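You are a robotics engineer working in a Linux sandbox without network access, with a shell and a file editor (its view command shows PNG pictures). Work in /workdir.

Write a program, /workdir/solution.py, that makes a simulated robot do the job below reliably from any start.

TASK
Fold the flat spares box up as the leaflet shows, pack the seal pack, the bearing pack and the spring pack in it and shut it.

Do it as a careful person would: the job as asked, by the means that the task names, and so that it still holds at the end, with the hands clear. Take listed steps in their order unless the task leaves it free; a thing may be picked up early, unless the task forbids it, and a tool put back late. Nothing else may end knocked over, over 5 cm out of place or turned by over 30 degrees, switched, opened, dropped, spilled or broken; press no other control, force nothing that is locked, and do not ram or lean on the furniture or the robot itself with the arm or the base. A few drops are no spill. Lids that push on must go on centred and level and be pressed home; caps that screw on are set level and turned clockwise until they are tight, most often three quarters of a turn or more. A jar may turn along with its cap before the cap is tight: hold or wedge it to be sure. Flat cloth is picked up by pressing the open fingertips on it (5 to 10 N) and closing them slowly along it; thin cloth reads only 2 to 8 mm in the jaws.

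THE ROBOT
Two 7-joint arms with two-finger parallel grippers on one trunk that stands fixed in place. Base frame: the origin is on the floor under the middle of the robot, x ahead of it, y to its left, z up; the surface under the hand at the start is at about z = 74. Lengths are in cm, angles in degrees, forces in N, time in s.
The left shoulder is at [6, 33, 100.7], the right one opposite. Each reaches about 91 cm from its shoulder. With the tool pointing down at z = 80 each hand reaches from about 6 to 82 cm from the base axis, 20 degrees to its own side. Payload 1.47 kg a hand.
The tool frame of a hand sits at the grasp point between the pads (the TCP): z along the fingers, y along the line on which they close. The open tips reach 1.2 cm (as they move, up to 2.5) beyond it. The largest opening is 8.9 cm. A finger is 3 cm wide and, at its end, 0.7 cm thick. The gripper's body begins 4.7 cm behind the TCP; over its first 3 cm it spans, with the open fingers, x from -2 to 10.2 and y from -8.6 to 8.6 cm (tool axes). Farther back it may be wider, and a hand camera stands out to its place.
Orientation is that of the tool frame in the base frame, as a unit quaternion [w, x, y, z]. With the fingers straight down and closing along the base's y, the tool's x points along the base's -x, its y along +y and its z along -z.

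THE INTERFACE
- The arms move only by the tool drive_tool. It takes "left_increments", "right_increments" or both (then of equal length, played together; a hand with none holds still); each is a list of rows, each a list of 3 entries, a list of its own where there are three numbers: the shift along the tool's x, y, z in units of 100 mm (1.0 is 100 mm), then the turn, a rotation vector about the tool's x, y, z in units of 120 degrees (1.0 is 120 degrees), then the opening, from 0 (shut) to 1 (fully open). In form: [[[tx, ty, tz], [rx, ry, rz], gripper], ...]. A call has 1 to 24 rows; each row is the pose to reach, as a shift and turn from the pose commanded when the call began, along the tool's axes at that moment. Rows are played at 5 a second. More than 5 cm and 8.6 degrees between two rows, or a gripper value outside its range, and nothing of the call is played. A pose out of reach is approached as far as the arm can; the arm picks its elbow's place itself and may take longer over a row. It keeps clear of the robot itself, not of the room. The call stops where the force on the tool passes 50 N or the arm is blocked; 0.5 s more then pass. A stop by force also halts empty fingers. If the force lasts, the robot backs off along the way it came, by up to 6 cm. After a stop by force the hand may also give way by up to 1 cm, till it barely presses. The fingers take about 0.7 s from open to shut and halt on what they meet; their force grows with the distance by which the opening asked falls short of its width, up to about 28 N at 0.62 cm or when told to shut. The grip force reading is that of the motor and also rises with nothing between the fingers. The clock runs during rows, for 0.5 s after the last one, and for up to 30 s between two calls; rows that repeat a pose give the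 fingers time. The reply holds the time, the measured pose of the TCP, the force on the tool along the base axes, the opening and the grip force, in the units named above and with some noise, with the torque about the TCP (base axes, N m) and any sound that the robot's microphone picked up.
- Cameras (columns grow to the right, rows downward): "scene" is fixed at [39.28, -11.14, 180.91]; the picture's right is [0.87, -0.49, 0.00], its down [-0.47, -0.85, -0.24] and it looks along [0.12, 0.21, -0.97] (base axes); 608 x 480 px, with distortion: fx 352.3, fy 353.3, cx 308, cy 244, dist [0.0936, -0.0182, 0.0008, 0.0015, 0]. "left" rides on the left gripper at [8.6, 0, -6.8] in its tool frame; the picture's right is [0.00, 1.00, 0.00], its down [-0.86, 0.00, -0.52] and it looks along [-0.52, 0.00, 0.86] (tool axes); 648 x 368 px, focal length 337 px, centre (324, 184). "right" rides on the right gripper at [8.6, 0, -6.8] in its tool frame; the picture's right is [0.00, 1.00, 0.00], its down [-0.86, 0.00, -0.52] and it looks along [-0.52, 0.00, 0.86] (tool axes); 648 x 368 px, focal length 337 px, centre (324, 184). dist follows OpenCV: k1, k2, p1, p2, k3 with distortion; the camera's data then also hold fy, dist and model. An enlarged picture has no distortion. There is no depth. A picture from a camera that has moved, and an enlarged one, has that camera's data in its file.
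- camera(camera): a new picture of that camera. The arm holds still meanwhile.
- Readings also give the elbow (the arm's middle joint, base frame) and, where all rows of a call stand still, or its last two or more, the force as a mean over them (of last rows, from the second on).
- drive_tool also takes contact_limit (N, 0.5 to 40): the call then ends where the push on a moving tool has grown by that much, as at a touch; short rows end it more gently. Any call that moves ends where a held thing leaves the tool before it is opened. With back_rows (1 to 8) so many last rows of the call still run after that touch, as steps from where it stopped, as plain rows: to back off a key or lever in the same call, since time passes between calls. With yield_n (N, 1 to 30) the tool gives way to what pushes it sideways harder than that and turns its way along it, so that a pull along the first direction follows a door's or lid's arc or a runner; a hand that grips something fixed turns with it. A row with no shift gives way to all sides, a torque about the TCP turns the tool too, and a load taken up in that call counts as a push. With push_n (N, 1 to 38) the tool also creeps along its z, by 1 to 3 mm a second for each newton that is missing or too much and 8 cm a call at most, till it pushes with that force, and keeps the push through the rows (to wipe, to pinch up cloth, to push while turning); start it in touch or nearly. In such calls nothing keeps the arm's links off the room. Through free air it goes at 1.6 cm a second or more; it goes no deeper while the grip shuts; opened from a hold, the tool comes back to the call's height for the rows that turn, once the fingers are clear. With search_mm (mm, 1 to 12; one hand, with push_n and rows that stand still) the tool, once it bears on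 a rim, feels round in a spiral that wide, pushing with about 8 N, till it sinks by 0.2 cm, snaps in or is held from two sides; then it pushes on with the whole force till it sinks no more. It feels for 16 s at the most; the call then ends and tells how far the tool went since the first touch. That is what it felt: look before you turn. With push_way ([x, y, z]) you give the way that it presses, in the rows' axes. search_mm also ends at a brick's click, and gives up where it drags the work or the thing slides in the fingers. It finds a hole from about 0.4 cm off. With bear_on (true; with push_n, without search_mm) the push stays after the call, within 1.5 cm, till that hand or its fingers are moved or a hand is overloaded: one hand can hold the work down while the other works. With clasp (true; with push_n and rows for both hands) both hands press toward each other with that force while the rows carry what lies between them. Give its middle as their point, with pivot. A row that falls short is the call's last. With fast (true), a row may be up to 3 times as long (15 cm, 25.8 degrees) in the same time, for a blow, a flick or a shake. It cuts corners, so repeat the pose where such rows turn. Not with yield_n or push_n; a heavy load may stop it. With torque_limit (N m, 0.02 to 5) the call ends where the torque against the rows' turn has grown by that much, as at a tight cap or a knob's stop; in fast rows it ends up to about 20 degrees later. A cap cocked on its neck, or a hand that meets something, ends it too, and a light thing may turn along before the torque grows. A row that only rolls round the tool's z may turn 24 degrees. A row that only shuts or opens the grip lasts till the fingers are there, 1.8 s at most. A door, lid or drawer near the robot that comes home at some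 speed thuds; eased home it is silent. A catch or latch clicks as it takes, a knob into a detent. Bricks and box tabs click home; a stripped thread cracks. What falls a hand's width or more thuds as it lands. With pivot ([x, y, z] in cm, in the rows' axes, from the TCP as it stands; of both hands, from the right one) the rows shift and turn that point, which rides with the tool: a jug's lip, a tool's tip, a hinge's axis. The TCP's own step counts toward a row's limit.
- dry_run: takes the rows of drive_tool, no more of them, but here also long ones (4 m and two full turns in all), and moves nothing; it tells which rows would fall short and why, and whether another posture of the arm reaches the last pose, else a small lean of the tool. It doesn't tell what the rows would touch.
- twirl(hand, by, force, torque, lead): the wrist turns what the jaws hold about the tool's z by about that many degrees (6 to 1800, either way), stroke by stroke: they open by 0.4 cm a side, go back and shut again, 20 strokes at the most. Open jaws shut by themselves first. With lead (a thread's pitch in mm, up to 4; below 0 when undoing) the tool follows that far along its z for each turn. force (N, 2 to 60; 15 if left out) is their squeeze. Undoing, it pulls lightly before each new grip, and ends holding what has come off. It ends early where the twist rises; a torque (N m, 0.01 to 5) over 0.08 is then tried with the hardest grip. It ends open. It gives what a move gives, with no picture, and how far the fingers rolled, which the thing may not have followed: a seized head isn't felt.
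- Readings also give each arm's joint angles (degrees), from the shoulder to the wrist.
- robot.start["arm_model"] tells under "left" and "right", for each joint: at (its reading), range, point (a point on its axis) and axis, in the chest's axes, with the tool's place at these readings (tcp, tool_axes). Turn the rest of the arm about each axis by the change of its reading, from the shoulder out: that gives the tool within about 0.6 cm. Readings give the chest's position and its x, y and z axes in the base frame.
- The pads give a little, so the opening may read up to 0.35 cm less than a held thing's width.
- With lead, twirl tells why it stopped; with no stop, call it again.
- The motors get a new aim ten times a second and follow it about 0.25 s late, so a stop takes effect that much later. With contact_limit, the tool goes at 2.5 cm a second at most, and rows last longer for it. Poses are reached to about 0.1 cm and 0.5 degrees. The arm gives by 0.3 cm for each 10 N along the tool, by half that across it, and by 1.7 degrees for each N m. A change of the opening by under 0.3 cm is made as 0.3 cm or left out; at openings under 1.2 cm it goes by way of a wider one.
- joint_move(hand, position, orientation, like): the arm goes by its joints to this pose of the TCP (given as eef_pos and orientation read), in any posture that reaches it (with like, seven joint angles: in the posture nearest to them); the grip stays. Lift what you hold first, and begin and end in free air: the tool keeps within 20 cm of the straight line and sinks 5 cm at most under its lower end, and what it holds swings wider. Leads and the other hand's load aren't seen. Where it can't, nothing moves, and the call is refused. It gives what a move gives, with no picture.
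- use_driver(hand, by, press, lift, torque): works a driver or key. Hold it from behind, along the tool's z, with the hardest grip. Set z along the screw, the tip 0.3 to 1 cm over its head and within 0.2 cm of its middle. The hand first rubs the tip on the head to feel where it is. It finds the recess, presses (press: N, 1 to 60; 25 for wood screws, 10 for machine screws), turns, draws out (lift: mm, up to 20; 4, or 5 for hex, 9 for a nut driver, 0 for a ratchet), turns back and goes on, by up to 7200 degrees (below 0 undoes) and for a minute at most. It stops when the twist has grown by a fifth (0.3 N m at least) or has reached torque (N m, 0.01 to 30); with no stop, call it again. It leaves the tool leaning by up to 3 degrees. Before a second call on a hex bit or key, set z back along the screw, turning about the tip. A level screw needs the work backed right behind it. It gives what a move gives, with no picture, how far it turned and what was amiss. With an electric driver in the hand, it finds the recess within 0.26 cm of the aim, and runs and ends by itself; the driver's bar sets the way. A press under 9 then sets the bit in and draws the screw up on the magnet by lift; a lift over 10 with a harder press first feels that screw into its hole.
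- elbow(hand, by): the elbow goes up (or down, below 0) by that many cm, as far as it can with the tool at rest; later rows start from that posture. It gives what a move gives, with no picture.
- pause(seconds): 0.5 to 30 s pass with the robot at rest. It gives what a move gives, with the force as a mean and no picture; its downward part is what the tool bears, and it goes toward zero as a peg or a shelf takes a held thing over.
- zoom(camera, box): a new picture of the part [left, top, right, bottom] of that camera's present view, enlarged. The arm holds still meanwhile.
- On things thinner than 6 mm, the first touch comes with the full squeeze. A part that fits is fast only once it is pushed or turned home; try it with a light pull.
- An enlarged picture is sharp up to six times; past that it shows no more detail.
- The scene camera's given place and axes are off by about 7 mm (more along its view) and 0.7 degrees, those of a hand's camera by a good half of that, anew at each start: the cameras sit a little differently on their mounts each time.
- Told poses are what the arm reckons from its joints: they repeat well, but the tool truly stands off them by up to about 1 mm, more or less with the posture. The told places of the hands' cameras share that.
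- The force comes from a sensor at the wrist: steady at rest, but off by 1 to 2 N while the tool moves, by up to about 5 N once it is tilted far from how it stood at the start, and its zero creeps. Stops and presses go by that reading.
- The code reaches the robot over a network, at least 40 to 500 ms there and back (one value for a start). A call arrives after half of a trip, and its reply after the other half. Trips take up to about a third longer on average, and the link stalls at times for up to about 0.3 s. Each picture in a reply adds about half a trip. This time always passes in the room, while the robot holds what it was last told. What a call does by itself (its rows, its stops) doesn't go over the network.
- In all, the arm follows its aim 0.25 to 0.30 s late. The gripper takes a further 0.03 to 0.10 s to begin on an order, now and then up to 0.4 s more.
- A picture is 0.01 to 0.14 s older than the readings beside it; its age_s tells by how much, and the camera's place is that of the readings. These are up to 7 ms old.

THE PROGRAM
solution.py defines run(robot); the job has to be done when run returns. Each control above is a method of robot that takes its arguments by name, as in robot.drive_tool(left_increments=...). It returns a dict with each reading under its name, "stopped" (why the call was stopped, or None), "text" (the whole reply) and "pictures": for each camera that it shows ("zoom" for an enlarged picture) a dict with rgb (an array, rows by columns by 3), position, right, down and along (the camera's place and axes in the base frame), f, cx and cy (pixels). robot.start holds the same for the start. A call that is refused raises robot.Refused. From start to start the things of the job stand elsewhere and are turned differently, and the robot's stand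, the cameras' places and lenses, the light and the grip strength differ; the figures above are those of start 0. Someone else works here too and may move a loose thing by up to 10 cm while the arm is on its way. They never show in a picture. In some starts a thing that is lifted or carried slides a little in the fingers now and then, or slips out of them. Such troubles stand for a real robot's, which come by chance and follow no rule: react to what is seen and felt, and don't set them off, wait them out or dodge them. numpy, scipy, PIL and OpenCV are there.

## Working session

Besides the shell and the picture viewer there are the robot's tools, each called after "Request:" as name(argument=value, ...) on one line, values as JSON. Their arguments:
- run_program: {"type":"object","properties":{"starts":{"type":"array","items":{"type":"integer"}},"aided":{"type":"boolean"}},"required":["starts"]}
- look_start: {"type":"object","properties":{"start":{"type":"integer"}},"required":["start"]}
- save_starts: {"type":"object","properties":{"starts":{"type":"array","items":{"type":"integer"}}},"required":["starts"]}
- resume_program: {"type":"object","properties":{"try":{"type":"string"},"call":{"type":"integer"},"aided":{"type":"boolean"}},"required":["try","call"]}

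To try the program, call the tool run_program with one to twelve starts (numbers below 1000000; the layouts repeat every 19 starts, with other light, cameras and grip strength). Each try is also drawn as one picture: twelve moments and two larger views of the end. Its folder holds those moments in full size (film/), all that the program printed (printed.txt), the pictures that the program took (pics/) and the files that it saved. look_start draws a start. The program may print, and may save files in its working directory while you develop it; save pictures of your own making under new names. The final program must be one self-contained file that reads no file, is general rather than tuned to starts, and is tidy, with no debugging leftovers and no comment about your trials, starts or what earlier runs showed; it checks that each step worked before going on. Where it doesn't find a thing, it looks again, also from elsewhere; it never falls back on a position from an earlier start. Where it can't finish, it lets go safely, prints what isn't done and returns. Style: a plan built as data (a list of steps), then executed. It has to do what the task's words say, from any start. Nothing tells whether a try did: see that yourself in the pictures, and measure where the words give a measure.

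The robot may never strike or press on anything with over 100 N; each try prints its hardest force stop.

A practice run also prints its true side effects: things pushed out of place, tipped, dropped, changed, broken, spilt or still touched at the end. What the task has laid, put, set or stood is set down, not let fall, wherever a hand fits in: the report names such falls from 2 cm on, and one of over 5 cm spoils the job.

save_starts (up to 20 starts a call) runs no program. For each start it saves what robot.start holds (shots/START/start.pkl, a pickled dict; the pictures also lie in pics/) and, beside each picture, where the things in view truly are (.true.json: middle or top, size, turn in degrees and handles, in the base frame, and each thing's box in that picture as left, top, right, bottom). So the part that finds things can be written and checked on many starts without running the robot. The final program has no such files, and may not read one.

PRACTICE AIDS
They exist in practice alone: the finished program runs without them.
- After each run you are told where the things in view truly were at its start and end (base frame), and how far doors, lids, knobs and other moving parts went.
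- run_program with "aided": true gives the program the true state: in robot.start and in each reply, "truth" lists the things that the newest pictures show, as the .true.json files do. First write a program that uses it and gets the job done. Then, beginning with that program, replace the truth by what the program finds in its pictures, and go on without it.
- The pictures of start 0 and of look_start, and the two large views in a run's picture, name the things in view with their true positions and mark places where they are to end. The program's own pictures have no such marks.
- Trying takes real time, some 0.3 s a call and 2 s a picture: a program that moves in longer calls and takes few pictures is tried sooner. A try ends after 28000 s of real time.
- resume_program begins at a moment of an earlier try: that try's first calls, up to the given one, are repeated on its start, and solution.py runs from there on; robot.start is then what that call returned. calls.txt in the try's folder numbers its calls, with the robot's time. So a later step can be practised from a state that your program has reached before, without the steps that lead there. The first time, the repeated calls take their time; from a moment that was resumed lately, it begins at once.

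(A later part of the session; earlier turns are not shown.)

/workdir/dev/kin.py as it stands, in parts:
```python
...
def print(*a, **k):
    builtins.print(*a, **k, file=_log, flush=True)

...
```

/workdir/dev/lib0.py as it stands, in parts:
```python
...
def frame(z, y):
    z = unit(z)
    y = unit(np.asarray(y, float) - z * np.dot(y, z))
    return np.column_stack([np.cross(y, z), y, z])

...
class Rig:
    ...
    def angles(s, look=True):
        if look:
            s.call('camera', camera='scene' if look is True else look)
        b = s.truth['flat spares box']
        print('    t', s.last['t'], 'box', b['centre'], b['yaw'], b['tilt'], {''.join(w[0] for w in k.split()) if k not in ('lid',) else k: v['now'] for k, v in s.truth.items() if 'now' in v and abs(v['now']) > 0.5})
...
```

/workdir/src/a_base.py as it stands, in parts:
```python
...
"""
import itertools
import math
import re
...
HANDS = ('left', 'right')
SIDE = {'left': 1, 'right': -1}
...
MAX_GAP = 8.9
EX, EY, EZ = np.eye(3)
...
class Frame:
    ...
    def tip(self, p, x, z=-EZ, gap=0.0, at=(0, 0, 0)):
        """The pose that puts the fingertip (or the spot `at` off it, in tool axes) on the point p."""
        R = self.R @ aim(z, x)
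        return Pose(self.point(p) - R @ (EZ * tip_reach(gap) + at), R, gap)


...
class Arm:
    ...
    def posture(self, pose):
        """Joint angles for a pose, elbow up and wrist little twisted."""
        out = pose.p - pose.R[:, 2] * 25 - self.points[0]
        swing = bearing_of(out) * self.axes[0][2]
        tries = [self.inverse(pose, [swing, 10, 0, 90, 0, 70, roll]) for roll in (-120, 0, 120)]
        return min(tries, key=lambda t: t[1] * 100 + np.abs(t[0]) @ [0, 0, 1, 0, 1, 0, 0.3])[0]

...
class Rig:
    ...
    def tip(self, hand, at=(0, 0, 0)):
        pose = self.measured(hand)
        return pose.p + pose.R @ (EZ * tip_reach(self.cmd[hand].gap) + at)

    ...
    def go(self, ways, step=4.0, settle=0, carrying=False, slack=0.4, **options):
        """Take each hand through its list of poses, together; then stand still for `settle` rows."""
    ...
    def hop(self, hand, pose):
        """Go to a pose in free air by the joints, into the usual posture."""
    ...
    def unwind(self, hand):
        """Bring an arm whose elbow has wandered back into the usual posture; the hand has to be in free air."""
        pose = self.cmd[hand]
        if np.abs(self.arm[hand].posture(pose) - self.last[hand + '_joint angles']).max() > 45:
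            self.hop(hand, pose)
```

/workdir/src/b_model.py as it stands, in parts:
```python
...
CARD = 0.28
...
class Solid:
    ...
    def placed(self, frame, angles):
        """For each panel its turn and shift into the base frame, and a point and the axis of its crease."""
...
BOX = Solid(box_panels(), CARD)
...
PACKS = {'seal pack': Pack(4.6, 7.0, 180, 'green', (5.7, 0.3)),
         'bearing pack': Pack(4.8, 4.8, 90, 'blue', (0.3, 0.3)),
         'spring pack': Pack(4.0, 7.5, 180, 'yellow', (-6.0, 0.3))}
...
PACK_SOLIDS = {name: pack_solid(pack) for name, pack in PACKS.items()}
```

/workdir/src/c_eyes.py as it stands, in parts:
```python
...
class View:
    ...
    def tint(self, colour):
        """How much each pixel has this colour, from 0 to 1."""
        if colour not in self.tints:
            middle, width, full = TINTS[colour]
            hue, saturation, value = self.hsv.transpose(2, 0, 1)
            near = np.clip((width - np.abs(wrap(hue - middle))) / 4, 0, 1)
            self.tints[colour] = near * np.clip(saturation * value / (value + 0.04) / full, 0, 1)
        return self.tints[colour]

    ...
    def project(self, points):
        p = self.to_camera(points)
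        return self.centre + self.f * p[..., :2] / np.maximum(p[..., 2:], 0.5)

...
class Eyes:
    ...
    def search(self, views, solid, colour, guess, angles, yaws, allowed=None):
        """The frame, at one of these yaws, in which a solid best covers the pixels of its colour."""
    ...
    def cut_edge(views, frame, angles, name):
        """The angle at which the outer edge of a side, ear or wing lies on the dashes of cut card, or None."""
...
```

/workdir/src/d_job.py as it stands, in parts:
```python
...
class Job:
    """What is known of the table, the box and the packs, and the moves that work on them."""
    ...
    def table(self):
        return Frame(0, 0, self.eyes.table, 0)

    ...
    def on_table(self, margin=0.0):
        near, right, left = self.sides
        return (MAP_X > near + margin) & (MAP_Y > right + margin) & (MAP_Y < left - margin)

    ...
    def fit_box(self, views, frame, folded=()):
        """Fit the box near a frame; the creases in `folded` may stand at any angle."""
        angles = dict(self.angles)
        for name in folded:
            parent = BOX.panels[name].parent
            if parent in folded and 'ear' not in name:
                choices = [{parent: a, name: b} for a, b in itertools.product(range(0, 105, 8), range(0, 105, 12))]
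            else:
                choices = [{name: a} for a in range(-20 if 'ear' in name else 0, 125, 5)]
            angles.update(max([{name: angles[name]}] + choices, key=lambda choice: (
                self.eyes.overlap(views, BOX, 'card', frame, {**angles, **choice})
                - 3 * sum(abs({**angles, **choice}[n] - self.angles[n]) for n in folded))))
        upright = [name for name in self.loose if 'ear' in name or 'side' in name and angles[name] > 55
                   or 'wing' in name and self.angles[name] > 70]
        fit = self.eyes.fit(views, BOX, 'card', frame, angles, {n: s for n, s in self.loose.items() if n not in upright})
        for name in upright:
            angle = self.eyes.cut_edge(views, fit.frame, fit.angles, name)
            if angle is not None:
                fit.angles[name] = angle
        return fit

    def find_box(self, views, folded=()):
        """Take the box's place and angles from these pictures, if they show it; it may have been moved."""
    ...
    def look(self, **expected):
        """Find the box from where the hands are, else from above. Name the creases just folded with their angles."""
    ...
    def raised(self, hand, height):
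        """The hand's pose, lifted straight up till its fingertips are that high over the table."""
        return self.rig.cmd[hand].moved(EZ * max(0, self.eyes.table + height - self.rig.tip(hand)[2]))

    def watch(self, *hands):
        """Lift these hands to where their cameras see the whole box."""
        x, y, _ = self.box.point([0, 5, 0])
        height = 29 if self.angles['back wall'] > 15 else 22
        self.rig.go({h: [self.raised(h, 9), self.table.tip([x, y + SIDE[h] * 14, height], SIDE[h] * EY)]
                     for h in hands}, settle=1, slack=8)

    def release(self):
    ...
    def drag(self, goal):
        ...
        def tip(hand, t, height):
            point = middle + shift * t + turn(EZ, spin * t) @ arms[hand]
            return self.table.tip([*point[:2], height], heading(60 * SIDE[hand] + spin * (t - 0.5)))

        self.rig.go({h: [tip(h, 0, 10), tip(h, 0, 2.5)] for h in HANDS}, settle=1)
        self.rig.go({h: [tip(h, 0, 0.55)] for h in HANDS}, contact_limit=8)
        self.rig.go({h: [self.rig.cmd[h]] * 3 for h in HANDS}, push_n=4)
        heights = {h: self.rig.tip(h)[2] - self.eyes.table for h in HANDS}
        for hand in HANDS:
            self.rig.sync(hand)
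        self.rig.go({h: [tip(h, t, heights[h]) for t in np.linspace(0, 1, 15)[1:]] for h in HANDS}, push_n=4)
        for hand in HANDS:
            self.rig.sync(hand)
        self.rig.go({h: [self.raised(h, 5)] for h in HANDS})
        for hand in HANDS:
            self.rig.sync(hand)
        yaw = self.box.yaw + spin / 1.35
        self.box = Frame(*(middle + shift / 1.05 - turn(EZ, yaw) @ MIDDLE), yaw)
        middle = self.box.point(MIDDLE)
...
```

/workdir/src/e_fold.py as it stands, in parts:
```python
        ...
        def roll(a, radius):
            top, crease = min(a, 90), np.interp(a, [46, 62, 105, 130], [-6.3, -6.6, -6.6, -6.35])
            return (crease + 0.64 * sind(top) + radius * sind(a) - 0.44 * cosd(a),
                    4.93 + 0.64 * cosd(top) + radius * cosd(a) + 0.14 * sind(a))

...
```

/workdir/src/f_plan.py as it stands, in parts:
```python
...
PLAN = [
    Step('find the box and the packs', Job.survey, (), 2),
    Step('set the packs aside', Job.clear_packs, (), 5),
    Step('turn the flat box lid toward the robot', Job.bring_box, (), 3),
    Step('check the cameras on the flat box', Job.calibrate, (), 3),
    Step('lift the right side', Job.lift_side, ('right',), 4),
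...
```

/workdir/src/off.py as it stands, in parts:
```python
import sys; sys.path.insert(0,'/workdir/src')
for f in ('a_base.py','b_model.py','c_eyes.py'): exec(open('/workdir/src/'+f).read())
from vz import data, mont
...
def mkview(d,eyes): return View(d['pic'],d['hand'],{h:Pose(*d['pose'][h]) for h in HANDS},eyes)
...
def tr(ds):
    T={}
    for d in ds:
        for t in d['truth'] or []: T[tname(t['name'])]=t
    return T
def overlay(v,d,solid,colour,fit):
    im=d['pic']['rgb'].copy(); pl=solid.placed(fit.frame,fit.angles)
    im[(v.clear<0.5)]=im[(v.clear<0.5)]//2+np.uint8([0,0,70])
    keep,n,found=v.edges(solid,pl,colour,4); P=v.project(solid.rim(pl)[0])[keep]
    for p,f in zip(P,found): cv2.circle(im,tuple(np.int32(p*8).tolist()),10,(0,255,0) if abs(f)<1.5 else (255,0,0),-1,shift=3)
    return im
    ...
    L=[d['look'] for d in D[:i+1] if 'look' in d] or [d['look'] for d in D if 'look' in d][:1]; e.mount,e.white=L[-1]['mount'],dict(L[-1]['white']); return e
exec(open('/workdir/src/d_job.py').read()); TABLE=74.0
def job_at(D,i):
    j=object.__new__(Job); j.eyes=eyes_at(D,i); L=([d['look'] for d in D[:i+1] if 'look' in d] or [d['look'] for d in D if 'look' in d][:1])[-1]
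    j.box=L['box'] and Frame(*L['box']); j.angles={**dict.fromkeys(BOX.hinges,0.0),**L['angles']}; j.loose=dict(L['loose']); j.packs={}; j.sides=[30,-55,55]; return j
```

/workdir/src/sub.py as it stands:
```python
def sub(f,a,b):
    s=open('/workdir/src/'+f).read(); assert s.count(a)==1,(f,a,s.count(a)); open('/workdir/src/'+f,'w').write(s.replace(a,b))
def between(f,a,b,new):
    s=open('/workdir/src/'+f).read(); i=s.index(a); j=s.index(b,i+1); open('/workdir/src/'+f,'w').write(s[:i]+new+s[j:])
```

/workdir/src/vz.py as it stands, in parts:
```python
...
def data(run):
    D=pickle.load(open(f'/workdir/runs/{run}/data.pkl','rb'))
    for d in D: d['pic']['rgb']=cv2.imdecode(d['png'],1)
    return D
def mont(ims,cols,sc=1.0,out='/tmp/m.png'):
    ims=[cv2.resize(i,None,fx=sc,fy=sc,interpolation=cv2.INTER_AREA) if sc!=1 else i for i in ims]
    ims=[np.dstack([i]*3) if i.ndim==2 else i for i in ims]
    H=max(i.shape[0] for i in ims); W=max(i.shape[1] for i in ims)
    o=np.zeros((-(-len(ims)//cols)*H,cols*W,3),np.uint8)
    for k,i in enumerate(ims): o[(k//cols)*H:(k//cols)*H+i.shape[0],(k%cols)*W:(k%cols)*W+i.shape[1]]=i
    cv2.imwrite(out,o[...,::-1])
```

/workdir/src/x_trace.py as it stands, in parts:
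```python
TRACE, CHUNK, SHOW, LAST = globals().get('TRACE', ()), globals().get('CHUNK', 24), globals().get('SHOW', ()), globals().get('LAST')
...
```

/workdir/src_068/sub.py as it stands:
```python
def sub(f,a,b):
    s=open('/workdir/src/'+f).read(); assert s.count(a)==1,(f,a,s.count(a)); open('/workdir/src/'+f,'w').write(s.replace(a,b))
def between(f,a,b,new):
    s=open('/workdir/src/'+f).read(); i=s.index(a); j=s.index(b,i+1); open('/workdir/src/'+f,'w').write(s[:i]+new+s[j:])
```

View /tmp/m.png

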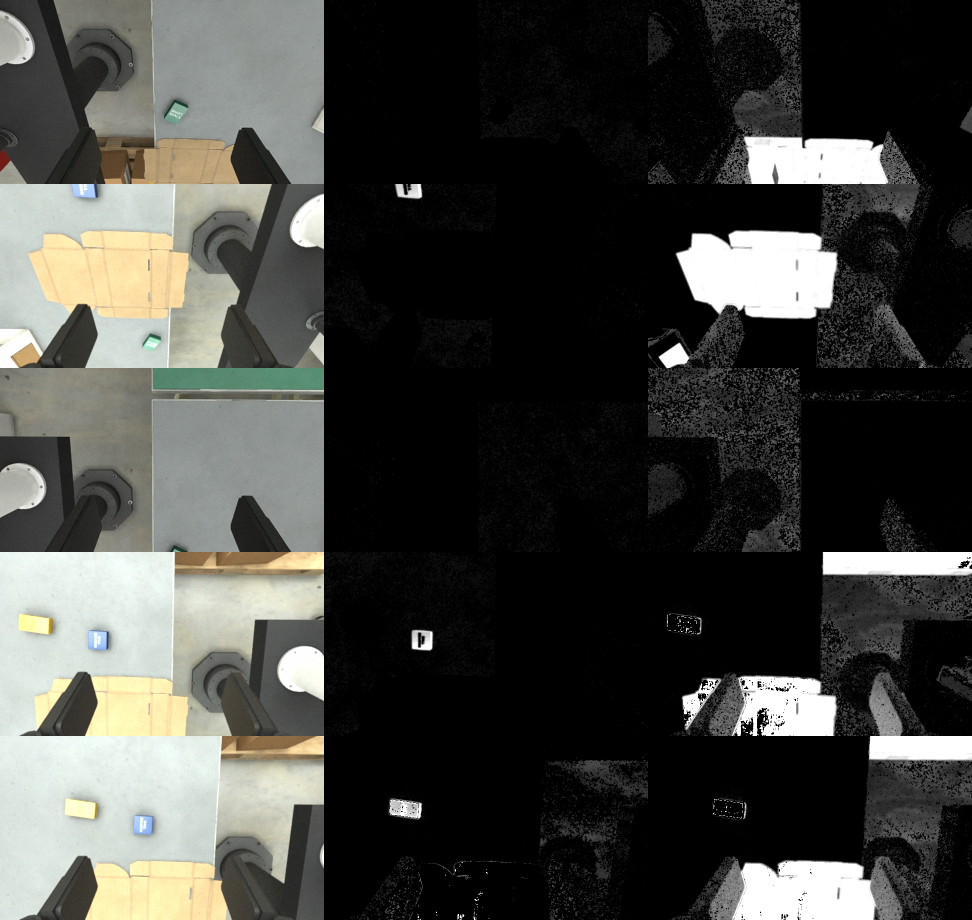

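```bash
cd /workdir/src; cat > /tmp/e.py <<'E'
import sys; sys.path.insert(0,'/workdir/src')
from sub import *
sub('c_eyes.py', '''            self.tints[colour] = near * np.clip(saturation * value / (value + 0.04) / full, 0, 1)
''', '''            tint = near * np.clip(saturation * value / (value + 0.04) / full, 0, 1)
            if colour != 'card':
                tint[ndimage.binary_erosion(ndimage.binary_fill_holes(tint > 0.4), iterations=2)] = 1
            self.tints[colour] = tint
''')
sub('c_eyes.py', '''"""How much each pixel has this colour, from 0 to 1."""''', '''"""How much each pixel has this colour, from 0 to 1; the print on a pack counts as its colour."""''')
E
python3 /tmp/e.py; cat > t1.py <<'E'
from off import *
import os
for run in sorted(os.listdir('/workdir/runs'))[-14:]:
    D=data(run); out=[]
    for a in ((0,4,8) if run.endswith('23') else (0,)):
        j=job_at(D,a+3); j.eyes.white={}; V=[mkview(d,j.eyes) for d in D[a:a+4]]; T=tr(D[a:a+4]); j.find_box(V)
        for n in PACKS:
            f=j.eyes.search(V,PACK_SOLIDS[n],PACKS[n].colour,j.box,{},range(0,180,15),j.on_table())
            f=j.eyes.search(V,PACK_SOLIDS[n],PACKS[n].colour,f,{},range(0,180,15),j.on_table())
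            fit=j.eyes.fit(V,PACK_SOLIDS[n],PACKS[n].colour,f,{},{})
            out.append('%.2f/%d e%.1f'%(fit.share,fit.count,np.linalg.norm(fit.frame.origin[:2]-T[n]['centre'][:2]) if n in T else -1))
    print(run,out)
E
./py t1.py
```

```text
068_start19 ['0.98/94 e0.6', '0.94/76 e0.1', '0.93/151 e0.1']
068_start20 ['0.73/86 e1.0', '0.93/50 e1.6', '1.00/101 e0.7']
068_start21 ['0.97/88 e0.4', '1.00/113 e0.1', '1.00/114 e0.0']
068_start22 ['0.98/98 e0.3', '0.99/95 e0.3', '0.97/86 e0.5']
068_start24 ['1.00/121 e0.8', '0.99/100 e0.2', '0.97/74 e0.1']
068_start26 ['1.00/69 e0.6', '0.99/96 e0.6', '0.99/124 e0.5']Traceback (most recent call last):
  File "/workdir/src/t1.py", line 4, in <module>
    D=data(run); out=[]
  File "/workdir/src/vz.py", line 5, in data
    D=pickle.load(open(f'/workdir/runs/{run}/data.pkl','rb'))
                  ~~~~^^^^^^^^^^^^^^^^^^^^^^^^^^^^^^^^^^^^^^
FileNotFoundError: [Errno 2] No such file or directory: '/workdir/runs/068_start29/data.pkl'
```

```bash
cd /workdir/src; sed -i "s/^    D=data(run); out=\[\]/    if not os.path.exists(f'\/workdir\/runs\/{run}\/data.pkl'): continue\n    D=data(run); out=[]/; s/\[-14:\]/[-8:]/" t1.py; ./py t1.py; ./lg 069_start25 | tail -60
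```

```text
068_start33 ['0.97/102 e0.8', '0.44/46 e0.5', '0.98/113 e0.4']
068_start37 ['0.90/117 e0.3', '0.96/69 e0.1', '1.00/67 e0.3']
069_start19 ['1.00/97 e0.6', '0.94/75 e0.1', '0.91/146 e0.1']
069_start23 ['0.94/98 e0.7', '0.96/67 e0.2', '0.93/43 e0.4', '0.93/92 e0.7', '0.96/66 e0.2', '0.98/49 e0.4', '0.81/78 e0.8', '0.95/58 e0.3', '0.98/46 e0.7']
069_start25 ['0.98/99 e0.3', '0.98/92 e0.3', '1.00/130 e0.3']
069_start34 ['0.85/120 e0.4', '0.93/126 e0.8', '0.98/99 e0.8']
  [141] look 0.81/154 at 51.6 -9.8 90 err 0.05 -0.10 0.1 | ls 5(+0)
lift the left side: it did not work
  [153] look 0.79/143 at 51.6 -9.9 90 err 0.03 -0.04 -0.0 | ls 31(-0)
[153] t=255 fold the left side up
  [160] look 0.78/145 at 51.7 -9.9 90 err 0.04 -0.02 0.0 | ls 89(+1) lfe -19(+0) lbe -19(+1)
[160] t=282 fold the left front ear in
  [168] look 0.81/149 at 51.7 -9.9 90 err 0.03 -0.05 -0.1 | ls 82(+1) lfe 84(+2)
[168] t=301 fold the left back ear in
  [176] look 0.80/144 at 51.7 -9.8 90 err -0.04 -0.03 -0.2 | lbe 97(+2)
[176] t=332 stand the left side upright
  [182] look 0.80/143 at 51.7 -9.8 90 err -0.03 -0.05 -0.2 | ls 90(+0)
[182] t=340 fold the right front ear in
  [189] look 0.98/177 at 51.6 -9.8 90 err 0.07 -0.08 -0.0 |
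  [197] look 0.98/171 at 51.6 -9.9 90 err 0.02 0.01 0.1 | rs 79(+0) rfe 81(+2)
[197] t=373 fold the right back ear in
  [205] look 1.00/165 at 51.7 -9.9 90 err 0.06 0.02 0.1 | rbe 94(+2)
[205] t=404 stand the right side upright
  [211] look 1.00/169 at 51.7 -9.9 90 err 0.06 -0.04 0.2 | rs 89(-0)
[211] t=412 fold the front wall up
  [218] look 0.96/195 at 51.7 -9.9 90 err -0.04 -0.02 0.1 |
  [231] look 0.93/185 at 51.8 -10.0 90 err 0.10 -0.01 0.2 | fw 46(-1) wt 1(+2) ls 86(+4) rs 84(+0)
[231] t=453 roll the inner wall over the ears
  [245] look 0.88/193 at 52.1 -10.2 90 err -0.14 -0.08 -0.2 | fw 90(+0) wt 78(-0) iw 101(-1) ls 90(-0) lfe 90(-0) rs 90(-0) rfe 90(-0)
[245] t=482 press its tabs into the slots
   [249] heard: click, click
  [253] look 0.91/366 at 51.7 -9.8 91 err 0.10 0.02 0.2 |
[253] t=496 fold the back wall and the lid up
  [260] look 0.86/190 at 53.4 -6.0 90 err 0.01 0.02 -0.1 |
  [272] look 0.89/318 at 53.5 -5.9 90 err 0.06 -0.04 -0.0 | bw 43(+0) lid 17(+0)
[272] t=548 fold the wings up
  [281] look 0.91/302 at 53.6 -5.8 91 err 0.05 -0.03 0.1 | lw 46(-0) rw 46(-1)
[281] t=566 fold the left wing in
   [285] STOP stopped in row 15 (left hand): the held thing left the tool; the commanded pose is now the measured one
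  [292] look 0.91/314 at 53.7 -5.8 90 err 0.09 0.01 0.4 | lw 92(+2)
[292] t=598 fold the right wing in
  [303] look 0.91/337 at 53.7 -5.8 90 err 0.06 -0.04 -0.0 | rw 62(+1)
fold the right wing in: it did not work
  [314] look 0.92/347 at 53.7 -5.8 90 err 0.08 -0.04 0.2 | rw 90(+1)
[314] t=669 fold the flap in
  [326] look 0.86/419 at 53.7 -5.8 90 err 0.09 -0.00 0.3 | f 54(-0) rbe 94(+3)
[326] t=701 pack the seal pack
  [341] look 0.87/430 at 53.7 -5.8 90 err 0.06 -0.01 0.3 | rbe 94(+3)
[341] t=729 pack the bearing pack
   [349] STOP stopped in row 7 (right hand): the force on the tool changed by as much as was asked; the commanded pose now lies on the row's lin
  [356] look 0.87/426 at 53.7 -5.8 90 err 0.07 -0.01 0.3 | rbe 94(+3)
[356] t=762 pack the spring pack
  [371] look 0.86/418 at 53.7 -5.8 90 err 0.11 -0.03 0.3 | rbe 94(+3)
[371] t=790 shut the lid
  [389] look 1.00/302 at 53.2 -5.9 90 err 0.08 -0.07 0.4 | wt 81(+0) lid 51(+40) f 40(+48) lbe 89(+10) rbe 91(+6)
shut the lid: it did not work
   [393] STOP left hand out of reach, approached as far as the arm can: row 6 (row 6: joint 3, 7 at its end (1 is at the shoulder); short by 3.9
shut the lid: a pose is out of reach
   [396] STOP right hand out of reach, approached as far as the arm can: row 2 (row 2: joint 1 at its end (1 is at the shoulder); short by 3.3 c
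  [401] look 0.98/299 at 53.2 -5.9 90 err 0.06 -0.09 0.4 | lid 51(+40) f 40(+48) lbe 89(+10) rbe 91(+6)
   [405] STOP left hand out of reach, approached as far as the arm can: row 6 (row 6: joint 3, 7 at its end (1 is at the shoulder); short by 3.9
shut the lid: a pose is out of reach
  [412] look 0.98/288 at 53.2 -5.9 90 err 0.05 -0.07 0.4 | lid 51(+40) f 40(+48) lbe 89(+10) rbe 91(+6)
  [430] look 0.25/62 0.66/238 at 65.3 -5.8 -90 err 0.11 -0.20 -179.6 | bw 41(+51) lid 42(+48) f 38(+50) lw 86(+18) lbe 96(+2) rw 85(+20) rbe 93(+4)
The box is folded, packed and shut.
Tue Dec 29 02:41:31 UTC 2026
```

```bash
cd /workdir/src; cat > /tmp/e.py <<'E'
import sys; sys.path.insert(0,'/workdir/src')
from sub import *
between('c_eyes.py', '''        """The angle at which the outer edge of a side''', '''            pixels = view.project(lines)''', '''        """The angle at which a panel's outer edge across the flutes lies on the dashes of cut card, or None."""
        outline = np.array(BOX.panels[name].outline)
        edges = [(a, b) for a, b in zip(outline, np.roll(outline, -1, 0)) if abs(b - a)[1] > 3 * abs(b - a)[0]]
        scan = np.arange(-40.0 if 'ear' in name else 0.0 if name == 'flap' else 40.0, 126)
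        places = [BOX.placed(frame, {**angles, name: a})[name][:3] for a in scan]
        for view in sorted(views, key=lambda v: np.linalg.norm((v.position - places[0][2])[:2])):
            ends = max(edges, key=lambda e: abs(sum(e)[0] + SIDE[view.hand]))
            count = int(np.linalg.norm(ends[1] - ends[0]) / 0.07)
            edge = np.c_[np.linspace(*ends, count), np.full(count, CARD / 2)]
            lines = np.array([edge @ R.T + t for R, t, _ in places])
''')
E
python3 /tmp/e.py; cat > t1.py <<'E'
from off import *
import os
ims=[]
for run in sorted(os.listdir('/workdir/runs'))[-14:]:
    if not os.path.exists(f'/workdir/runs/{run}/data.pkl'): continue
    D=data(run); out=[]
    for i,d in enumerate(D):
        if 'look' in d and d['look']['n']==2 and ('flap' in d['tag'] or 'pack the' in d['tag'] or 'wing in' in d['tag']):
            j=job_at(D,i); V=[mkview(x,j.eyes) for x in D[i-1:i+1]]; T=tr(D[i-1:i+1])
            if 'flap' not in T: continue
            fit=j.fit_box(V,j.box,d['look']['folded'])
            out.append('%.0f:%.0f/%s'%(T['flap']['now'],fit.angles['flap'],[j.eyes.cut_edge([v],fit.frame,fit.angles,'flap') for v in V]))
            if 'flap' in d['tag'] and len(ims)<6: ims+=[overlay(v,x,BOX,'card',fit) for v,x in zip(V,D[i-1:i+1])]
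    print(run,out)
mont(ims,2,0.9)
E
./py t1.py
```

```text
068_start19 []
068_start20 ['1:0/[None, 0.0]', '1:0/[3.0, 0.0]', '53:52/[51.0, 53.0]', '53:52/[51.0, 52.0]', '53:52/[51.0, 52.0]', '53:52/[51.0, 52.0]', '53:53/[51.0, 53.0]', '53:52/[51.0, 52.0]', '53:53/[52.0, 53.0]', '53:53/[51.0, 53.0]']
068_start21 ['1:0/[2.0, 1.0]', '1:0/[None, 0.0]', '55:54/[53.0, 54.0]', '55:54/[53.0, 53.0]', '55:54/[53.0, 54.0]', '55:56/[55.0, 56.0]', '55:56/[55.0, 56.0]', '55:56/[55.0, 56.0]', '55:56/[55.0, 56.0]', '55:54/[53.0, 53.0]']
068_start22 ['1:0/[None, 1.0]', '1:0/[3.0, 2.0]', '55:52/[53.0, 52.0]', '55:53/[53.0, 53.0]', '55:52/[53.0, 52.0]', '55:53/[53.0, 52.0]', '55:53/[53.0, 53.0]', '55:54/[54.0, 53.0]', '55:54/[54.0, 53.0]', '55:53/[54.0, 53.0]', '55:53/[54.0, 53.0]']
068_start24 ['1:0/[0.0, 0.0]', '1:0/[0.0, 0.0]', '54:54/[52.0, 54.0]', '54:56/[55.0, 56.0]', '54:55/[55.0, 56.0]', '54:55/[54.0, 55.0]', '54:54/[54.0, 54.0]', '54:55/[54.0, 55.0]', '54:55/[55.0, 55.0]', '54:55/[54.0, 55.0]', '54:56/[55.0, 56.0]']
068_start26 ['1:0/[None, 0.0]', '1:0/[None, 0.0]', '53:53/[52.0, 53.0]', '53:52/[52.0, 52.0]', '53:52/[52.0, 52.0]', '53:53/[52.0, 52.0]', '53:53/[52.0, 53.0]', '53:53/[52.0, 52.0]', '53:53/[52.0, 52.0]', '53:53/[52.0, 53.0]']
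068_start33 ['1:0/[None, None]', '1:0/[None, None]', '54:53/[53.0, 52.0]', '54:53/[52.0, 53.0]', '54:53/[53.0, 52.0]', '54:54/[53.0, 52.0]', '54:53/[53.0, 53.0]', '54:55/[54.0, 54.0]', '54:55/[54.0, 54.0]', '54:55/[54.0, 54.0]']
068_start37 ['1:0/[None, 0.0]', '1:0/[None, None]', '54:53/[52.0, 53.0]', '54:56/[None, None]', '54:51/[None, None]', '54:52/[52.0, 52.0]', '54:52/[51.0, 52.0]', '54:56/[None, None]']
069_start19 ['1:0/[0.0, 0.0]', '1:0/[0.0, 0.0]', '55:0/[54.0, 55.0]', '54:10/[None, None]', '56:20/[56.0, 58.0]']
069_start23 []
069_start25 ['1:0/[0.0, 0.0]', '1:0/[0.0, 0.0]', '1:0/[0.0, None]', '54:54/[53.0, 54.0]', '54:55/[54.0, 54.0]', '54:55/[53.0, 54.0]', '54:55/[53.0, 55.0]']
069_start34 ['1:0/[None, 1.0]', '1:0/[None, 0.0]', '54:54/[54.0, 54.0]', '54:55/[54.0, 55.0]', '54:55/[54.0, 55.0]', '54:55/[54.0, 55.0]', '54:55/[54.0, 54.0]']
```

View /tmp/m.png

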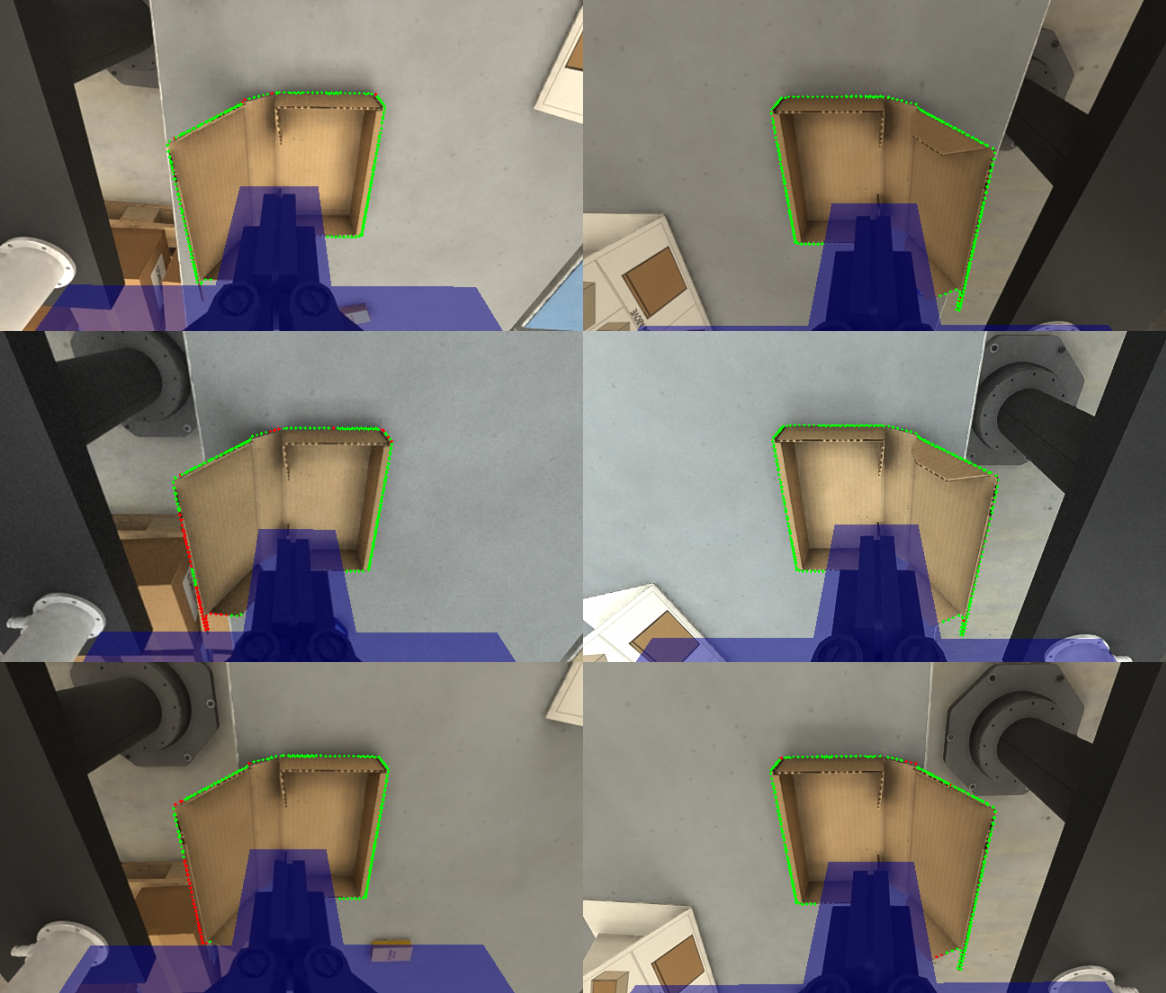

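```bash
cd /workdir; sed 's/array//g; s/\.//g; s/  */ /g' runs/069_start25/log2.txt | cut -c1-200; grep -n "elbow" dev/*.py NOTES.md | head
```

```text
J find the box and the packs (([ 16, -3, 1, 120, 0, 64, -163]), ([ 17, -3, 0, 120, 0, 64, -163])) (([ 83, -27, -48, 116, -20, 83, -140]), ([ 22, -16, 0, 117, -0, 79, -158]))
J set the packs aside (([ 2, 4, -2, 94, -22, 82, 94]), ([ 1, 4, -1, 94, -22, 82, 93])) (([ 10, 4, -11, 94, -21, 82, 93]), ([ 1, 4, -1, 94, -22, 82, 93]))
J turn the flat box lid toward the robot (([ -1, 5, 2, 94, -22, 83, 93]), ([ 1, 4, -1, 94, -22, 82, 93])) (([ 0, 4, 0, 94, -22, 83, 93]), ([ 1, 4, -1, 94, -22, 82, 93]))
J check the cameras on the flat box (([ 20, 3, 14, 103, -1, 74, 124]), ([ 33, 3, -0, 102, 0, 75, 123])) (([ 14, -11, -4, 117, -1, 74, 100]), ([ 9, -11, 0, 118, 0, 73, 99]))
J lift the right side (([ 39, 4, -3, 110, -0, 66, 126]), ([ 36, 4, -0, 109, 0, 67, 126])) (([ 14, -11, -0, 126, -0, 66, 103]), ([ 13, -12, 0, 126, 0, 65, 103]))
J fold the right side up (([ 39, 36, 1, 104, 21, 31, 112]), ([ 35, 36, 5, 105, 17, 31, 115])) (([ 18, -11, -5, 126, -1, 65, 104]), ([ 12, -12, 0, 126, 0, 65, 103]))
J lift the left side (([ 39, 36, 1, 104, 21, 31, 112]), ([ 35, 36, 5, 105, 17, 31, 115])) (([ 19, -11, -5, 126, -1, 65, 105]), ([ 13, -11, 0, 126, 0, 65, 103]))
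J fold the left side up (([ 41, 5, -6, 108, 0, 67, 125]), ([ 36, 5, -0, 108, 0, 67, 125])) (([ 21, 23, 1, 125, 28, 28, 88]), ([ 17, 23, 5, 126, 25, 29, 90]))
J fold the left front ear in (([ 42, 5, -6, 108, 0, 66, 125]), ([ 36, 5, -0, 108, 0, 67, 125])) (([ 21, 23, 1, 125, 28, 28, 88]), ([ 17, 23, 5, 126, 25, 29, 90]))
J fold the left back ear in (([ 48, 5, -13, 108, 1, 67, 124]), ([ 36, 5, -0, 108, 0, 67, 125])) (([ 21, 23, 1, 125, 28, 28, 88]), ([ 17, 23, 5, 126, 25, 29, 90]))
J stand the left side upright (([ 56, 6, -22, 108, 2, 67, 123]), ([ 36, 5, -0, 108, 0, 67, 125])) (([ 21, 23, 1, 125, 28, 28, 88]), ([ 17, 23, 5, 126, 25, 29, 90]))
J fold the right front ear in (([ 56, 6, -22, 108, 2, 67, 123]), ([ 36, 5, -0, 108, 0, 67, 125])) (([ 21, 23, 1, 125, 28, 28, 88]), ([ 17, 23, 5, 126, 25, 29, 90]))
J fold the right back ear in (([ 50, 38, -12, 102, 33, 35, 104]), ([ 35, 37, 5, 103, 17, 32, 114])) (([ 29, -11, -15, 125, -3, 65, 106]), ([ 12, -11, 0, 126, 0, 65, 103]))
J stand the right side upright (([ 50, 38, -12, 102, 33, 35, 104]), ([ 35, 37, 5, 103, 17, 32, 114])) (([ 40, -12, -26, 125, -6, 66, 107]), ([ 12, -11, 0, 126, 0, 65, 103]))
J fold the front wall up (([ 50, 38, -12, 102, 33, 35, 104]), ([ 35, 37, 5, 103, 17, 32, 114])) (([ 42, -12, -27, 125, -6, 66, 108]), ([ 13, -11, -0, 125, -0, 65, 103]))
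J roll the inner wall over the ears (([ 56, 32, -11, 115, 34, 17, 136]), ([ 39, 31, 5, 117, 11, 15, 152])) (([ 39, -12, -24, 125, -5, 66, 106]), ([ 12, -11, 0, 125, 0, 65, 102]))
J press its tabs into the slots (([ 55, 32, -11, 115, 34, 17, 136]), ([ 39, 31, 5, 117, 11, 15, 152])) (([ 40, -12, -26, 125, -6, 66, 107]), ([ 12, -10, 0, 125, 0, 65, 102]))
J fold the back wall and the lid up (([ 58, 6, -23, 107, 3, 67, 124]), ([ 36, 6, -0, 107, 0, 67, 125])) (([ 42, -12, -28, 125, -6, 66, 107]), ([ 12, -10, 0, 125, 0, 65, 102]))
J fold the wings up (([-26, 5, 60, 100, -4, 78, 124]), ([ 31, 2, -0, 100, 0, 78, 121])) (([ 47, -8, -28, 110, -4, 77, 111]), ([ 17, -7, 0, 110, 0, 77, 107]))
J fold the left wing in (([-38, 8, 72, 100, -7, 78, 126]), ([ 30, 3, -0, 99, 0, 78, 120])) (([ 57, -8, -37, 110, -5, 77, 112]), ([ 17, -7, 0, 110, 0, 77, 107]))
J fold the right wing in (([-34, 6, 68, 99, -6, 78, 125]), ([ 30, 3, -0, 99, 0, 78, 120])) (([ 57, -8, -37, 109, -5, 77, 112]), ([ 17, -6, 0, 110, 0, 77, 107]))
J fold the flap in (([-39, 9, 74, 99, -9, 79, 127]), ([ 30, 3, -0, 99, 0, 78, 120])) (([ 57, -8, -37, 109, -5, 77, 112]), ([ 17, -6, 0, 109, 0, 77, 107]))
J pack the seal pack (([-74, -18, 94, 99, 18, 81, 106]), ([ 30, 3, -0, 99, 0, 78, 120])) (([ 57, -8, -37, 109, -5, 77, 112]), ([ 17, -6, 0, 109, 0, 77, 107]))
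J pack the bearing pack (([ 6, 3, 25, 100, -1, 78, 121]), ([ 30, 3, -0, 99, 0, 78, 120])) (([ 56, -8, -36, 110, -5, 77, 112]), ([ 17, -6, 0, 110, 0, 77, 107]))
J pack the spring pack (([ 6, 3, 25, 99, -1, 78, 121]), ([ 30, 3, -0, 99, 0, 78, 120])) (([ 91, -18, -64, 109, -16, 79, 120]), ([ 17, -6, 0, 110, 0, 77, 107]))
J shut the lid (([ 6, 3, 25, 99, -1, 78, 121]), ([ 30, 3, -0, 99, 0, 78, 120])) (([102, -27, -69, 108, -25, 82, 128]), ([ 17, -6, 0, 110, 0, 77, 107]))
```

```bash
cd /workdir/src; cat > /tmp/e.py <<'E'
import sys; sys.path.insert(0,'/workdir/src')
from sub import *
between('a_base.py', "        if np.abs(self.arm[hand].posture(pose)", "\n\n# ---", """        if np.abs(self.arm[hand].posture(pose) - self.last[hand + '_joint angles']).max() > 30:
            with contextlib.suppress(Trouble):
                self.hop(hand, pose)
""") if 0 else None
sub('a_base.py', """.max() > 45:
            self.hop(hand, pose)""", """.max() > 30:
            with contextlib.suppress(Trouble):
                self.hop(hand, pose)""")
sub('a_base.py', "import itertools\n", "import contextlib\nimport itertools\n")
sub('d_job.py', """        height = 29 if self.angles['back wall'] > 15 else 22
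        self.rig.go({h: [self.raised(h, 9), self.table.tip([x, y + SIDE[h] * 14, height], SIDE[h] * EY)]
                     for h in hands}, settle=1, slack=8)
""", """        height, gap = (30, MAX_GAP) if self.angles['back wall'] > 15 else (22, 0)
        self.rig.go({h: [self.raised(h, 9), self.table.tip([x, y + SIDE[h] * 14, height], SIDE[h] * EY, gap=gap)]
                     for h in hands}, settle=1, slack=8)
        if not self.holder:
            for hand in hands:
                self.rig.unwind(hand)
""")
sub('f_plan.py', """                    for hand in HANDS:
                        job.rig.unwind(hand)
""", "")
sub('d_job.py', """        for name in folded:
            parent =""", """        for name in folded:
            if name == 'flap':
                continue
            parent =""")
sub('d_job.py', """if 'ear' in name or 'side' in name and angles[name] > 55
                   or 'wing' in name and self.angles[name] > 70]""", """if 'ear' in name or 'side' in name and angles[name] > 55
                   or 'wing' in name and self.angles[name] > 70 or name == 'flap']""")
E
python3 /tmp/e.py; cat > x_a.py <<'E'
TRACE=('shut the',); CHUNK=1; SHOW=('bw','lid','f','lw','rw'); TRIES=1; CAMS=('scene',); BELOW=17
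_shut=Job.shut_lid
def shut(self):
    self.watch(*HANDS); self.look(); return _shut(self)
PLAN[-1]=PLAN[-1]._replace(action=shut)
E
./mk 069_start25 "shut" x_a.py x_trace.py
```

```text
shut the lid call 371
```

Request:
resume_program(try="069_start25", call=371, aided=true)

```text
start 25: the program ran to its end; ended at 887 s after 99 calls; force stops 0; side effects: none; picture: runs/072_start25/film.png
truly, at the start (base frame, cm): flat spares box middle [57.3, 12.4, 74.1], turned 155.0 degrees; seal pack middle [48.6, 34.0, 74.9], turned -121.0 degrees; flat spares box inside top [57.3, 12.2, 74.3], turned 155.0 degrees; bearing pack middle [63.1, -29.8, 74.9], turned -178.0 degrees; spring pack middle [54.1, -24.4, 74.9], turned 94.0 degrees; flat spares box right side middle [45.9, 17.7, 74.1], turned to 0.0 degrees (shut 90.0, open 0.0); flat spares box right front ear middle [49.8, 25.8, 74.1], turned to -0.0 degrees (shut 90.0, open 0.0); flat spares box front wall middle [61.1, 20.4, 74.1], turned to -0.0 degrees (shut 90.0, open 0.0); flat spares box right back ear middle [42.3, 9.7, 74.1], turned to 0.0 degrees (shut 90.0, open 0.0); flat spares box wall top middle [62.2, 22.8, 74.1], turned to -0.0 degrees (shut 90.0, open 0.0); flat spares box inner wall middle [63.4, 25.3, 74.1], turned to -0.0 degrees (shut 90.0, open 0.0); flat spares box back wall middle [53.6, 4.4, 74.1], turned to -0.0 degrees (shut 90.0, open 0.0); flat spares box right lid wing middle [39.6, 1.5, 74.1], turned to 0.0 degrees (shut 90.0, open 0.0); flat spares box lid middle [50.1, -3.1, 74.1], turned to -0.0 degrees (shut 90.0, open 0.0); flat spares box left side middle [68.7, 7.1, 74.1], turned to 0.0 degrees (shut 90.0, open 0.0); flat spares box left front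 ear middle [72.5, 15.2, 74.1], turned to -0.0 degrees (shut 90.0, open 0.0)
truly, at the end (base frame, cm): flat spares box middle [53.8, -6.2, 74.2], turned 90.0 degrees; seal pack middle [53.7, -0.5, 75.2], turned -90.0 degrees; flat spares box inside top [53.7, -6.2, 74.3], turned 90.0 degrees; bearing pack middle [53.7, -6.0, 75.2], turned 90.0 degrees; spring pack middle [53.7, -12.3, 75.2], turned 90.0 degrees; flat spares box lid flap middle [46.9, -6.2, 90.6], turned to 57.1 degrees (shut 90.0, open 0.0); flat spares box left lid wing middle [46.5, -15.9, 83.9], turned to 90.0 degrees (shut 90.0, open 0.0); flat spares box right lid wing middle [46.6, 3.4, 83.9], turned to 92.2 degrees (shut 90.0, open 0.0); flat spares box lid middle [44.8, -6.2, 83.8], turned to 43.2 degrees (shut 90.0, open 0.0); flat spares box left side middle [53.8, -16.4, 76.6], turned to 90.9 degrees (shut 90.0, open 0.0); flat spares box right side middle [53.9, 3.9, 76.6], turned to 89.9 degrees (shut 90.0, open 0.0); flat spares box left back ear middle [47.7, -13.6, 76.5], turned to 89.8 degrees (shut 90.0, open 0.0); flat spares box right back ear middle [47.8, 1.2, 76.5], turned to 89.5 degrees (shut 90.0, open 0.0); flat spares box wall top middle [59.9, -6.3, 78.9], turned to 95.0 degrees (shut 90.0, open 0.0); flat spares box back wall middle [45.9, -6.2, 76.0], turned to 50.8 degrees (shut 90.0, open 0.0); flat spares box inner wall middle [59.6, -6.3, 76.5], turned to 84.1 degrees (shut 90.0, open 0.0)
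truly, parts that move: flat spares box right side turns from 90 (shut) to 0 (open) degrees: 0 at the start, 0 to 149.2 on the way, 89.9 at the end; flat spares box right front ear turns from 90 (shut) to 0 (open) degrees: -0 at the start, -38.9 to 153.3 on the way, 89.6 at the end; flat spares box front wall turns from 90 (shut) to 0 (open) degrees: -0 at the start, -0 to 90.9 on the way, 89.4 at the end; flat spares box right back ear turns from 90 (shut) to 0 (open) degrees: 0 at the start, -38.9 to 162.2 on the way, 89.5 at the end; flat spares box wall top turns from 90 (shut) to 0 (open) degrees: -0 at the start, -0 to 97 on the way, 95 at the end; flat spares box inner wall turns from 90 (shut) to 0 (open) degrees: -0 at the start, -0 to 108.8 on the way, 84.1 at the end; flat spares box back wall turns from 90 (shut) to 0 (open) degrees: -0 at the start, -0.5 to 90.7 on the way, 50.8 at the end; flat spares box right lid wing turns from 90 (shut) to 0 (open) degrees: 0 at the start, 0 to 154.9 on the way, 92.2 at the end
```

```bash
cd /workdir/src; ./lg
```

```text
== runs/072_start25
[371] t=791 shut the lid
  [376] look 0.88/547 at 53.7 -5.8 90 err 0.07 -0.04 0.2 | wt 81(+0) lid 18(-1) f 54(-2) ls 90(-0) lw 92(+2) lfe 90(-0) lbe 96(+3) rs 91(-1) rw 90(+1) rfe 90(-0) rbe 94(+3)
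  T379  r [-6.  -8.1 16. ] g0.0 F[1. 1. 0.] bw 42 lid 18 f 54 lw 92 rw 90 box [-0.1  0. ] -0
  T381  r [-1.1 -6.6  9.1] g0.0 F[ 1.  0. -0.] bw 42 lid 18 lw 92 rw 90 box [-0.1  0. ] -0
  T383  r [-1.  -6.5  5.3] g0.0 F[ 2.  0. -0.] bw 42 lid 18 lw 92 rw 90 box [-0.1  0. ] -0
  T385  r [-1.  -6.7  4.9] g0.0 F[-1.  1.  5.] bw 42 lid 18 lw 92 rw 90 box [-0.1  0. ] -0
  T387  l [ 0.5 17.5 16.3] g0.0 F[ 0.  1. -0.] lid 18 f 54 lw 92 rw 90 box [-0.1  0. ] -0
  T389  l [ 0.5 16.6  8.7] g0.0 F[ 0.  1. -0.] bw 42 lid 18 f 54 lw 92 rw 90 box [-0.1  0. ] -0
  T391  l [ 0.6 15.   9.8] g0.0 F[ 0.  1. -0.] bw 43 lid 18 f 54 lw 92 rw 90 box [-0.1  0. ] -0
  T393  l [ 0.6 13.6 10.7] g0.0 F[ 0.  1. -0.] bw 50 lid 18 f 54 lw 92 rw 90 box [-0.1  0. ] -0
  T395  l [ 0.6 12.2 11.5] g0.0 F[ 0.  1. -0.] bw 56 lid 19 f 54 lw 92 rw 90 box [-0.1  0. ] -0
  T397  l [ 0.5 10.7 12. ] g0.0 F[ 1.  2. -0.] bw 61 lid 21 f 54 lw 92 rw 90 box [-0.1  0. ] -0
  T399  l [ 0.6  9.2 12.3] g0.0 F[ 0.  2. -1.] bw 66 lid 23 f 54 lw 92 rw 90 box [-0.1  0. ] -0
  T401  l [ 0.5  7.7 12.5] g0.0 F[ 1.  2. -1.] bw 71 lid 24 f 54 lw 92 rw 90 box [-0.1  0. ] -0
  T403  l [ 0.5  6.2 12.4] g0.0 F[0. 2. 0.] bw 77 lid 26 f 54 lw 92 rw 90 box [-0.1  0. ] -0
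  T405  l [ 0.6  4.8 12.3] g0.0 F[ 1.  2. -0.] bw 82 lid 28 f 54 lw 92 rw 90 box [-0.1  0. ] -0
  T407  l [ 0.6  3.4 11.8] g0.0 F[ 0.  2. -0.] bw 87 lid 30 f 54 lw 92 rw 90 box [-0.1  0. ] -0
  T409  l [ 0.5  2.1 11.3] g0.0 F[ 0.  2. -0.] bw 91 lid 35 f 54 lw 92 rw 90 box [-0.1  0. ] -0
  T411  l [ 0.5  0.8 10.5] g0.0 F[0. 3. 0.] bw 91 lid 45 f 54 lw 92 rw 90 box [-0.1  0. ] -0
  T413  r [-1.  -6.6  5.3] g0.0 F[-1.  0.  0.] bw 91 lid 45 f 54 lw 92 rw 90 box [-0.1  0. ] -0
  T415  r [-1.1 -9.3  9.4] g0.0 F[-0.  0. -0.] bw 91 lid 45 f 54 lw 92 rw 90 box [-0.1  0. ] -0
  T417  r [-1.1 -9.3 14.4] g0.0 F[0. 1. 0.] bw 91 lid 45 f 54 lw 92 rw 90 box [-0.1  0. ] -0
  T419  r [-0. -6. 15.] g0.0 F[-0.  1.  0.] bw 91 lid 45 f 54 lw 92 rw 90 box [-0.1  0. ] -0
  T421  r [ 0.  -5.7 13.1] g0.0 F[0. 0. 1.] bw 91 lid 45 f 55 lw 92 rw 90 box [-0.1  0. ] -0
  T423  r [-0.  -6.3 12.2] g0.0 F[-0.  0.  2.] bw 91 lid 48 f 58 lw 92 rw 90 box [-0.1  0. ] -0
  T425  r [-0.  -6.6 11.5] g0.0 F[ 0. -0.  2.] bw 91 lid 49 f 64 lw 92 rw 90 box [-0.1  0. ] -0
  T427  l [ 0.6  2.2 12. ] g0.0 F[ 0.  1. -0.] bw 91 lid 49 f 64 lw 92 rw 90 box [-0.1  0. ] -0
  T429  l [0.  9.4 9.2] g0.0 F[ 0.  1. -0.] bw 91 lid 49 f 64 lw 92 rw 90 box [-0.1  0. ] -0
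  T431  l [0.1 8.4 3.1] g0.0 F[ 0.  1. -0.] bw 91 lid 49 f 64 lw 92 rw 90 box [-0.1  0. ] -0
  T433  l [-0.   7.5  3.1] g0.0 F[-0.  1. -0.] bw 91 lid 49 f 64 lw 92 rw 90 box [-0.1  0. ] -0
  T435  r [ 0. -7. 10.] g0.0 F[-0. -0.  2.] bw 91 lid 54 f 72 lw 92 rw 90 box [-0.1 -0.1] -0
  T437  r [-0.  -7.2  8.8] g0.0 F[ 0. -2.  2.] bw 91 lid 58 f 78 lw 92 rw 90 box [-0.1 -0.1] -0
  T439  r [-0. -7.  8.] g0.0 F[ 0. -3.  2.] bw 90 lid 62 f 86 lw 92 rw 90 box [-0.1 -0.1] -0
  T441  r [-0.  -6.8  7.2] g0.0 F[ 0. -2.  2.] bw 90 lid 65 f 94 lw 92 rw 90 box [-0.1 -0.1] -0
  T443  r [ 0.  -6.9  6.4] g0.0 F[ 1. -4.  2.] bw 90 lid 69 f 97 lw 92 rw 90 box [-0.1 -0.1] -0
  T445  r [-0.  -7.   5.6] g0.0 F[ 0. -3.  3.] bw 90 lid 70 f 97 lw 92 rw 90 box [-0.1 -0.1] -0
  T447  r [-0.  -6.9  5. ] g0.0 F[ 0. -3.  2.] bw 90 lid 71 f 101 lw 92 rw 90 box [-0.1 -0.1] -0
  T449  l [0.  8.4 3.2] g0.0 F[ 0.  1. -0.] bw 86 lid 76 f 93 lw 92 rw 90 box [-0.1  0.1] -0
  T451  l [ 0.   8.5 10.1] g0.0 F[ 0.  1. -0.] bw 85 lid 76 f 92 lw 92 rw 90 box [-0.1  0.1] -0
  T453  l [ 0.5 -0.2  9.3] g0.0 F[ 0.  1. -0.] bw 85 lid 75 f 90 lw 92 rw 90 box [-0.1  0.4] -0
  T455  l [ 0.5 -1.   7.9] g0.0 F[ 7.  8. 19.] bw 90 lid 70 f 95 lw 92 rw 90 box [-0.1  0.4] -0
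  T457  r [ 0.  -7.5  5.5] g0.0 F[-0.  0.  0.] bw 90 lid 70 f 94 lw 92 rw 90 box [-0.2  0.3] -0
  T459  r [-0.1 -8.2 13. ] g0.0 F[-0.  0.  0.] bw 90 lid 70 f 93 lw 92 rw 90 box [-0.2  0.3] -0
  T461  l [ 0.2 -1.5  7.8] g0.0 F[ 8. 12. 41.] bw 90 lid 70 f 94 lw 92 rw 90 box [-0.4 -0.1] -0
  T464  l [ 0.2 -1.2  7.7] g0.0 F[ 4.  8. 26.] bw 86 lid 75 f 87 lw 92 rw 90 box [-0.5 -0.1] 0
  T466  l [ 0.5 -1.   7.3] g0.0 F[0. 1. 1.] r [-0.  -8.3 13. ] g0.0 F[-0.  0.  0.] bw 88 lid 76 f 57 lw 92 rw 90 box [-0.5 -0.1] -0
  [470] look 0.87/370 at 53.9 -6.2 90 err 0.03 -0.08 0.3 | wt 95(-14) iw 84(+14) bw 51(+1) lid 43(-1) f 57(+31) lw 92(-42) lbe 90(+10) rbe 90(+7)
shut the lid: it did not work
Not done: shut the lid
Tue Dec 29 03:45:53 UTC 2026
```

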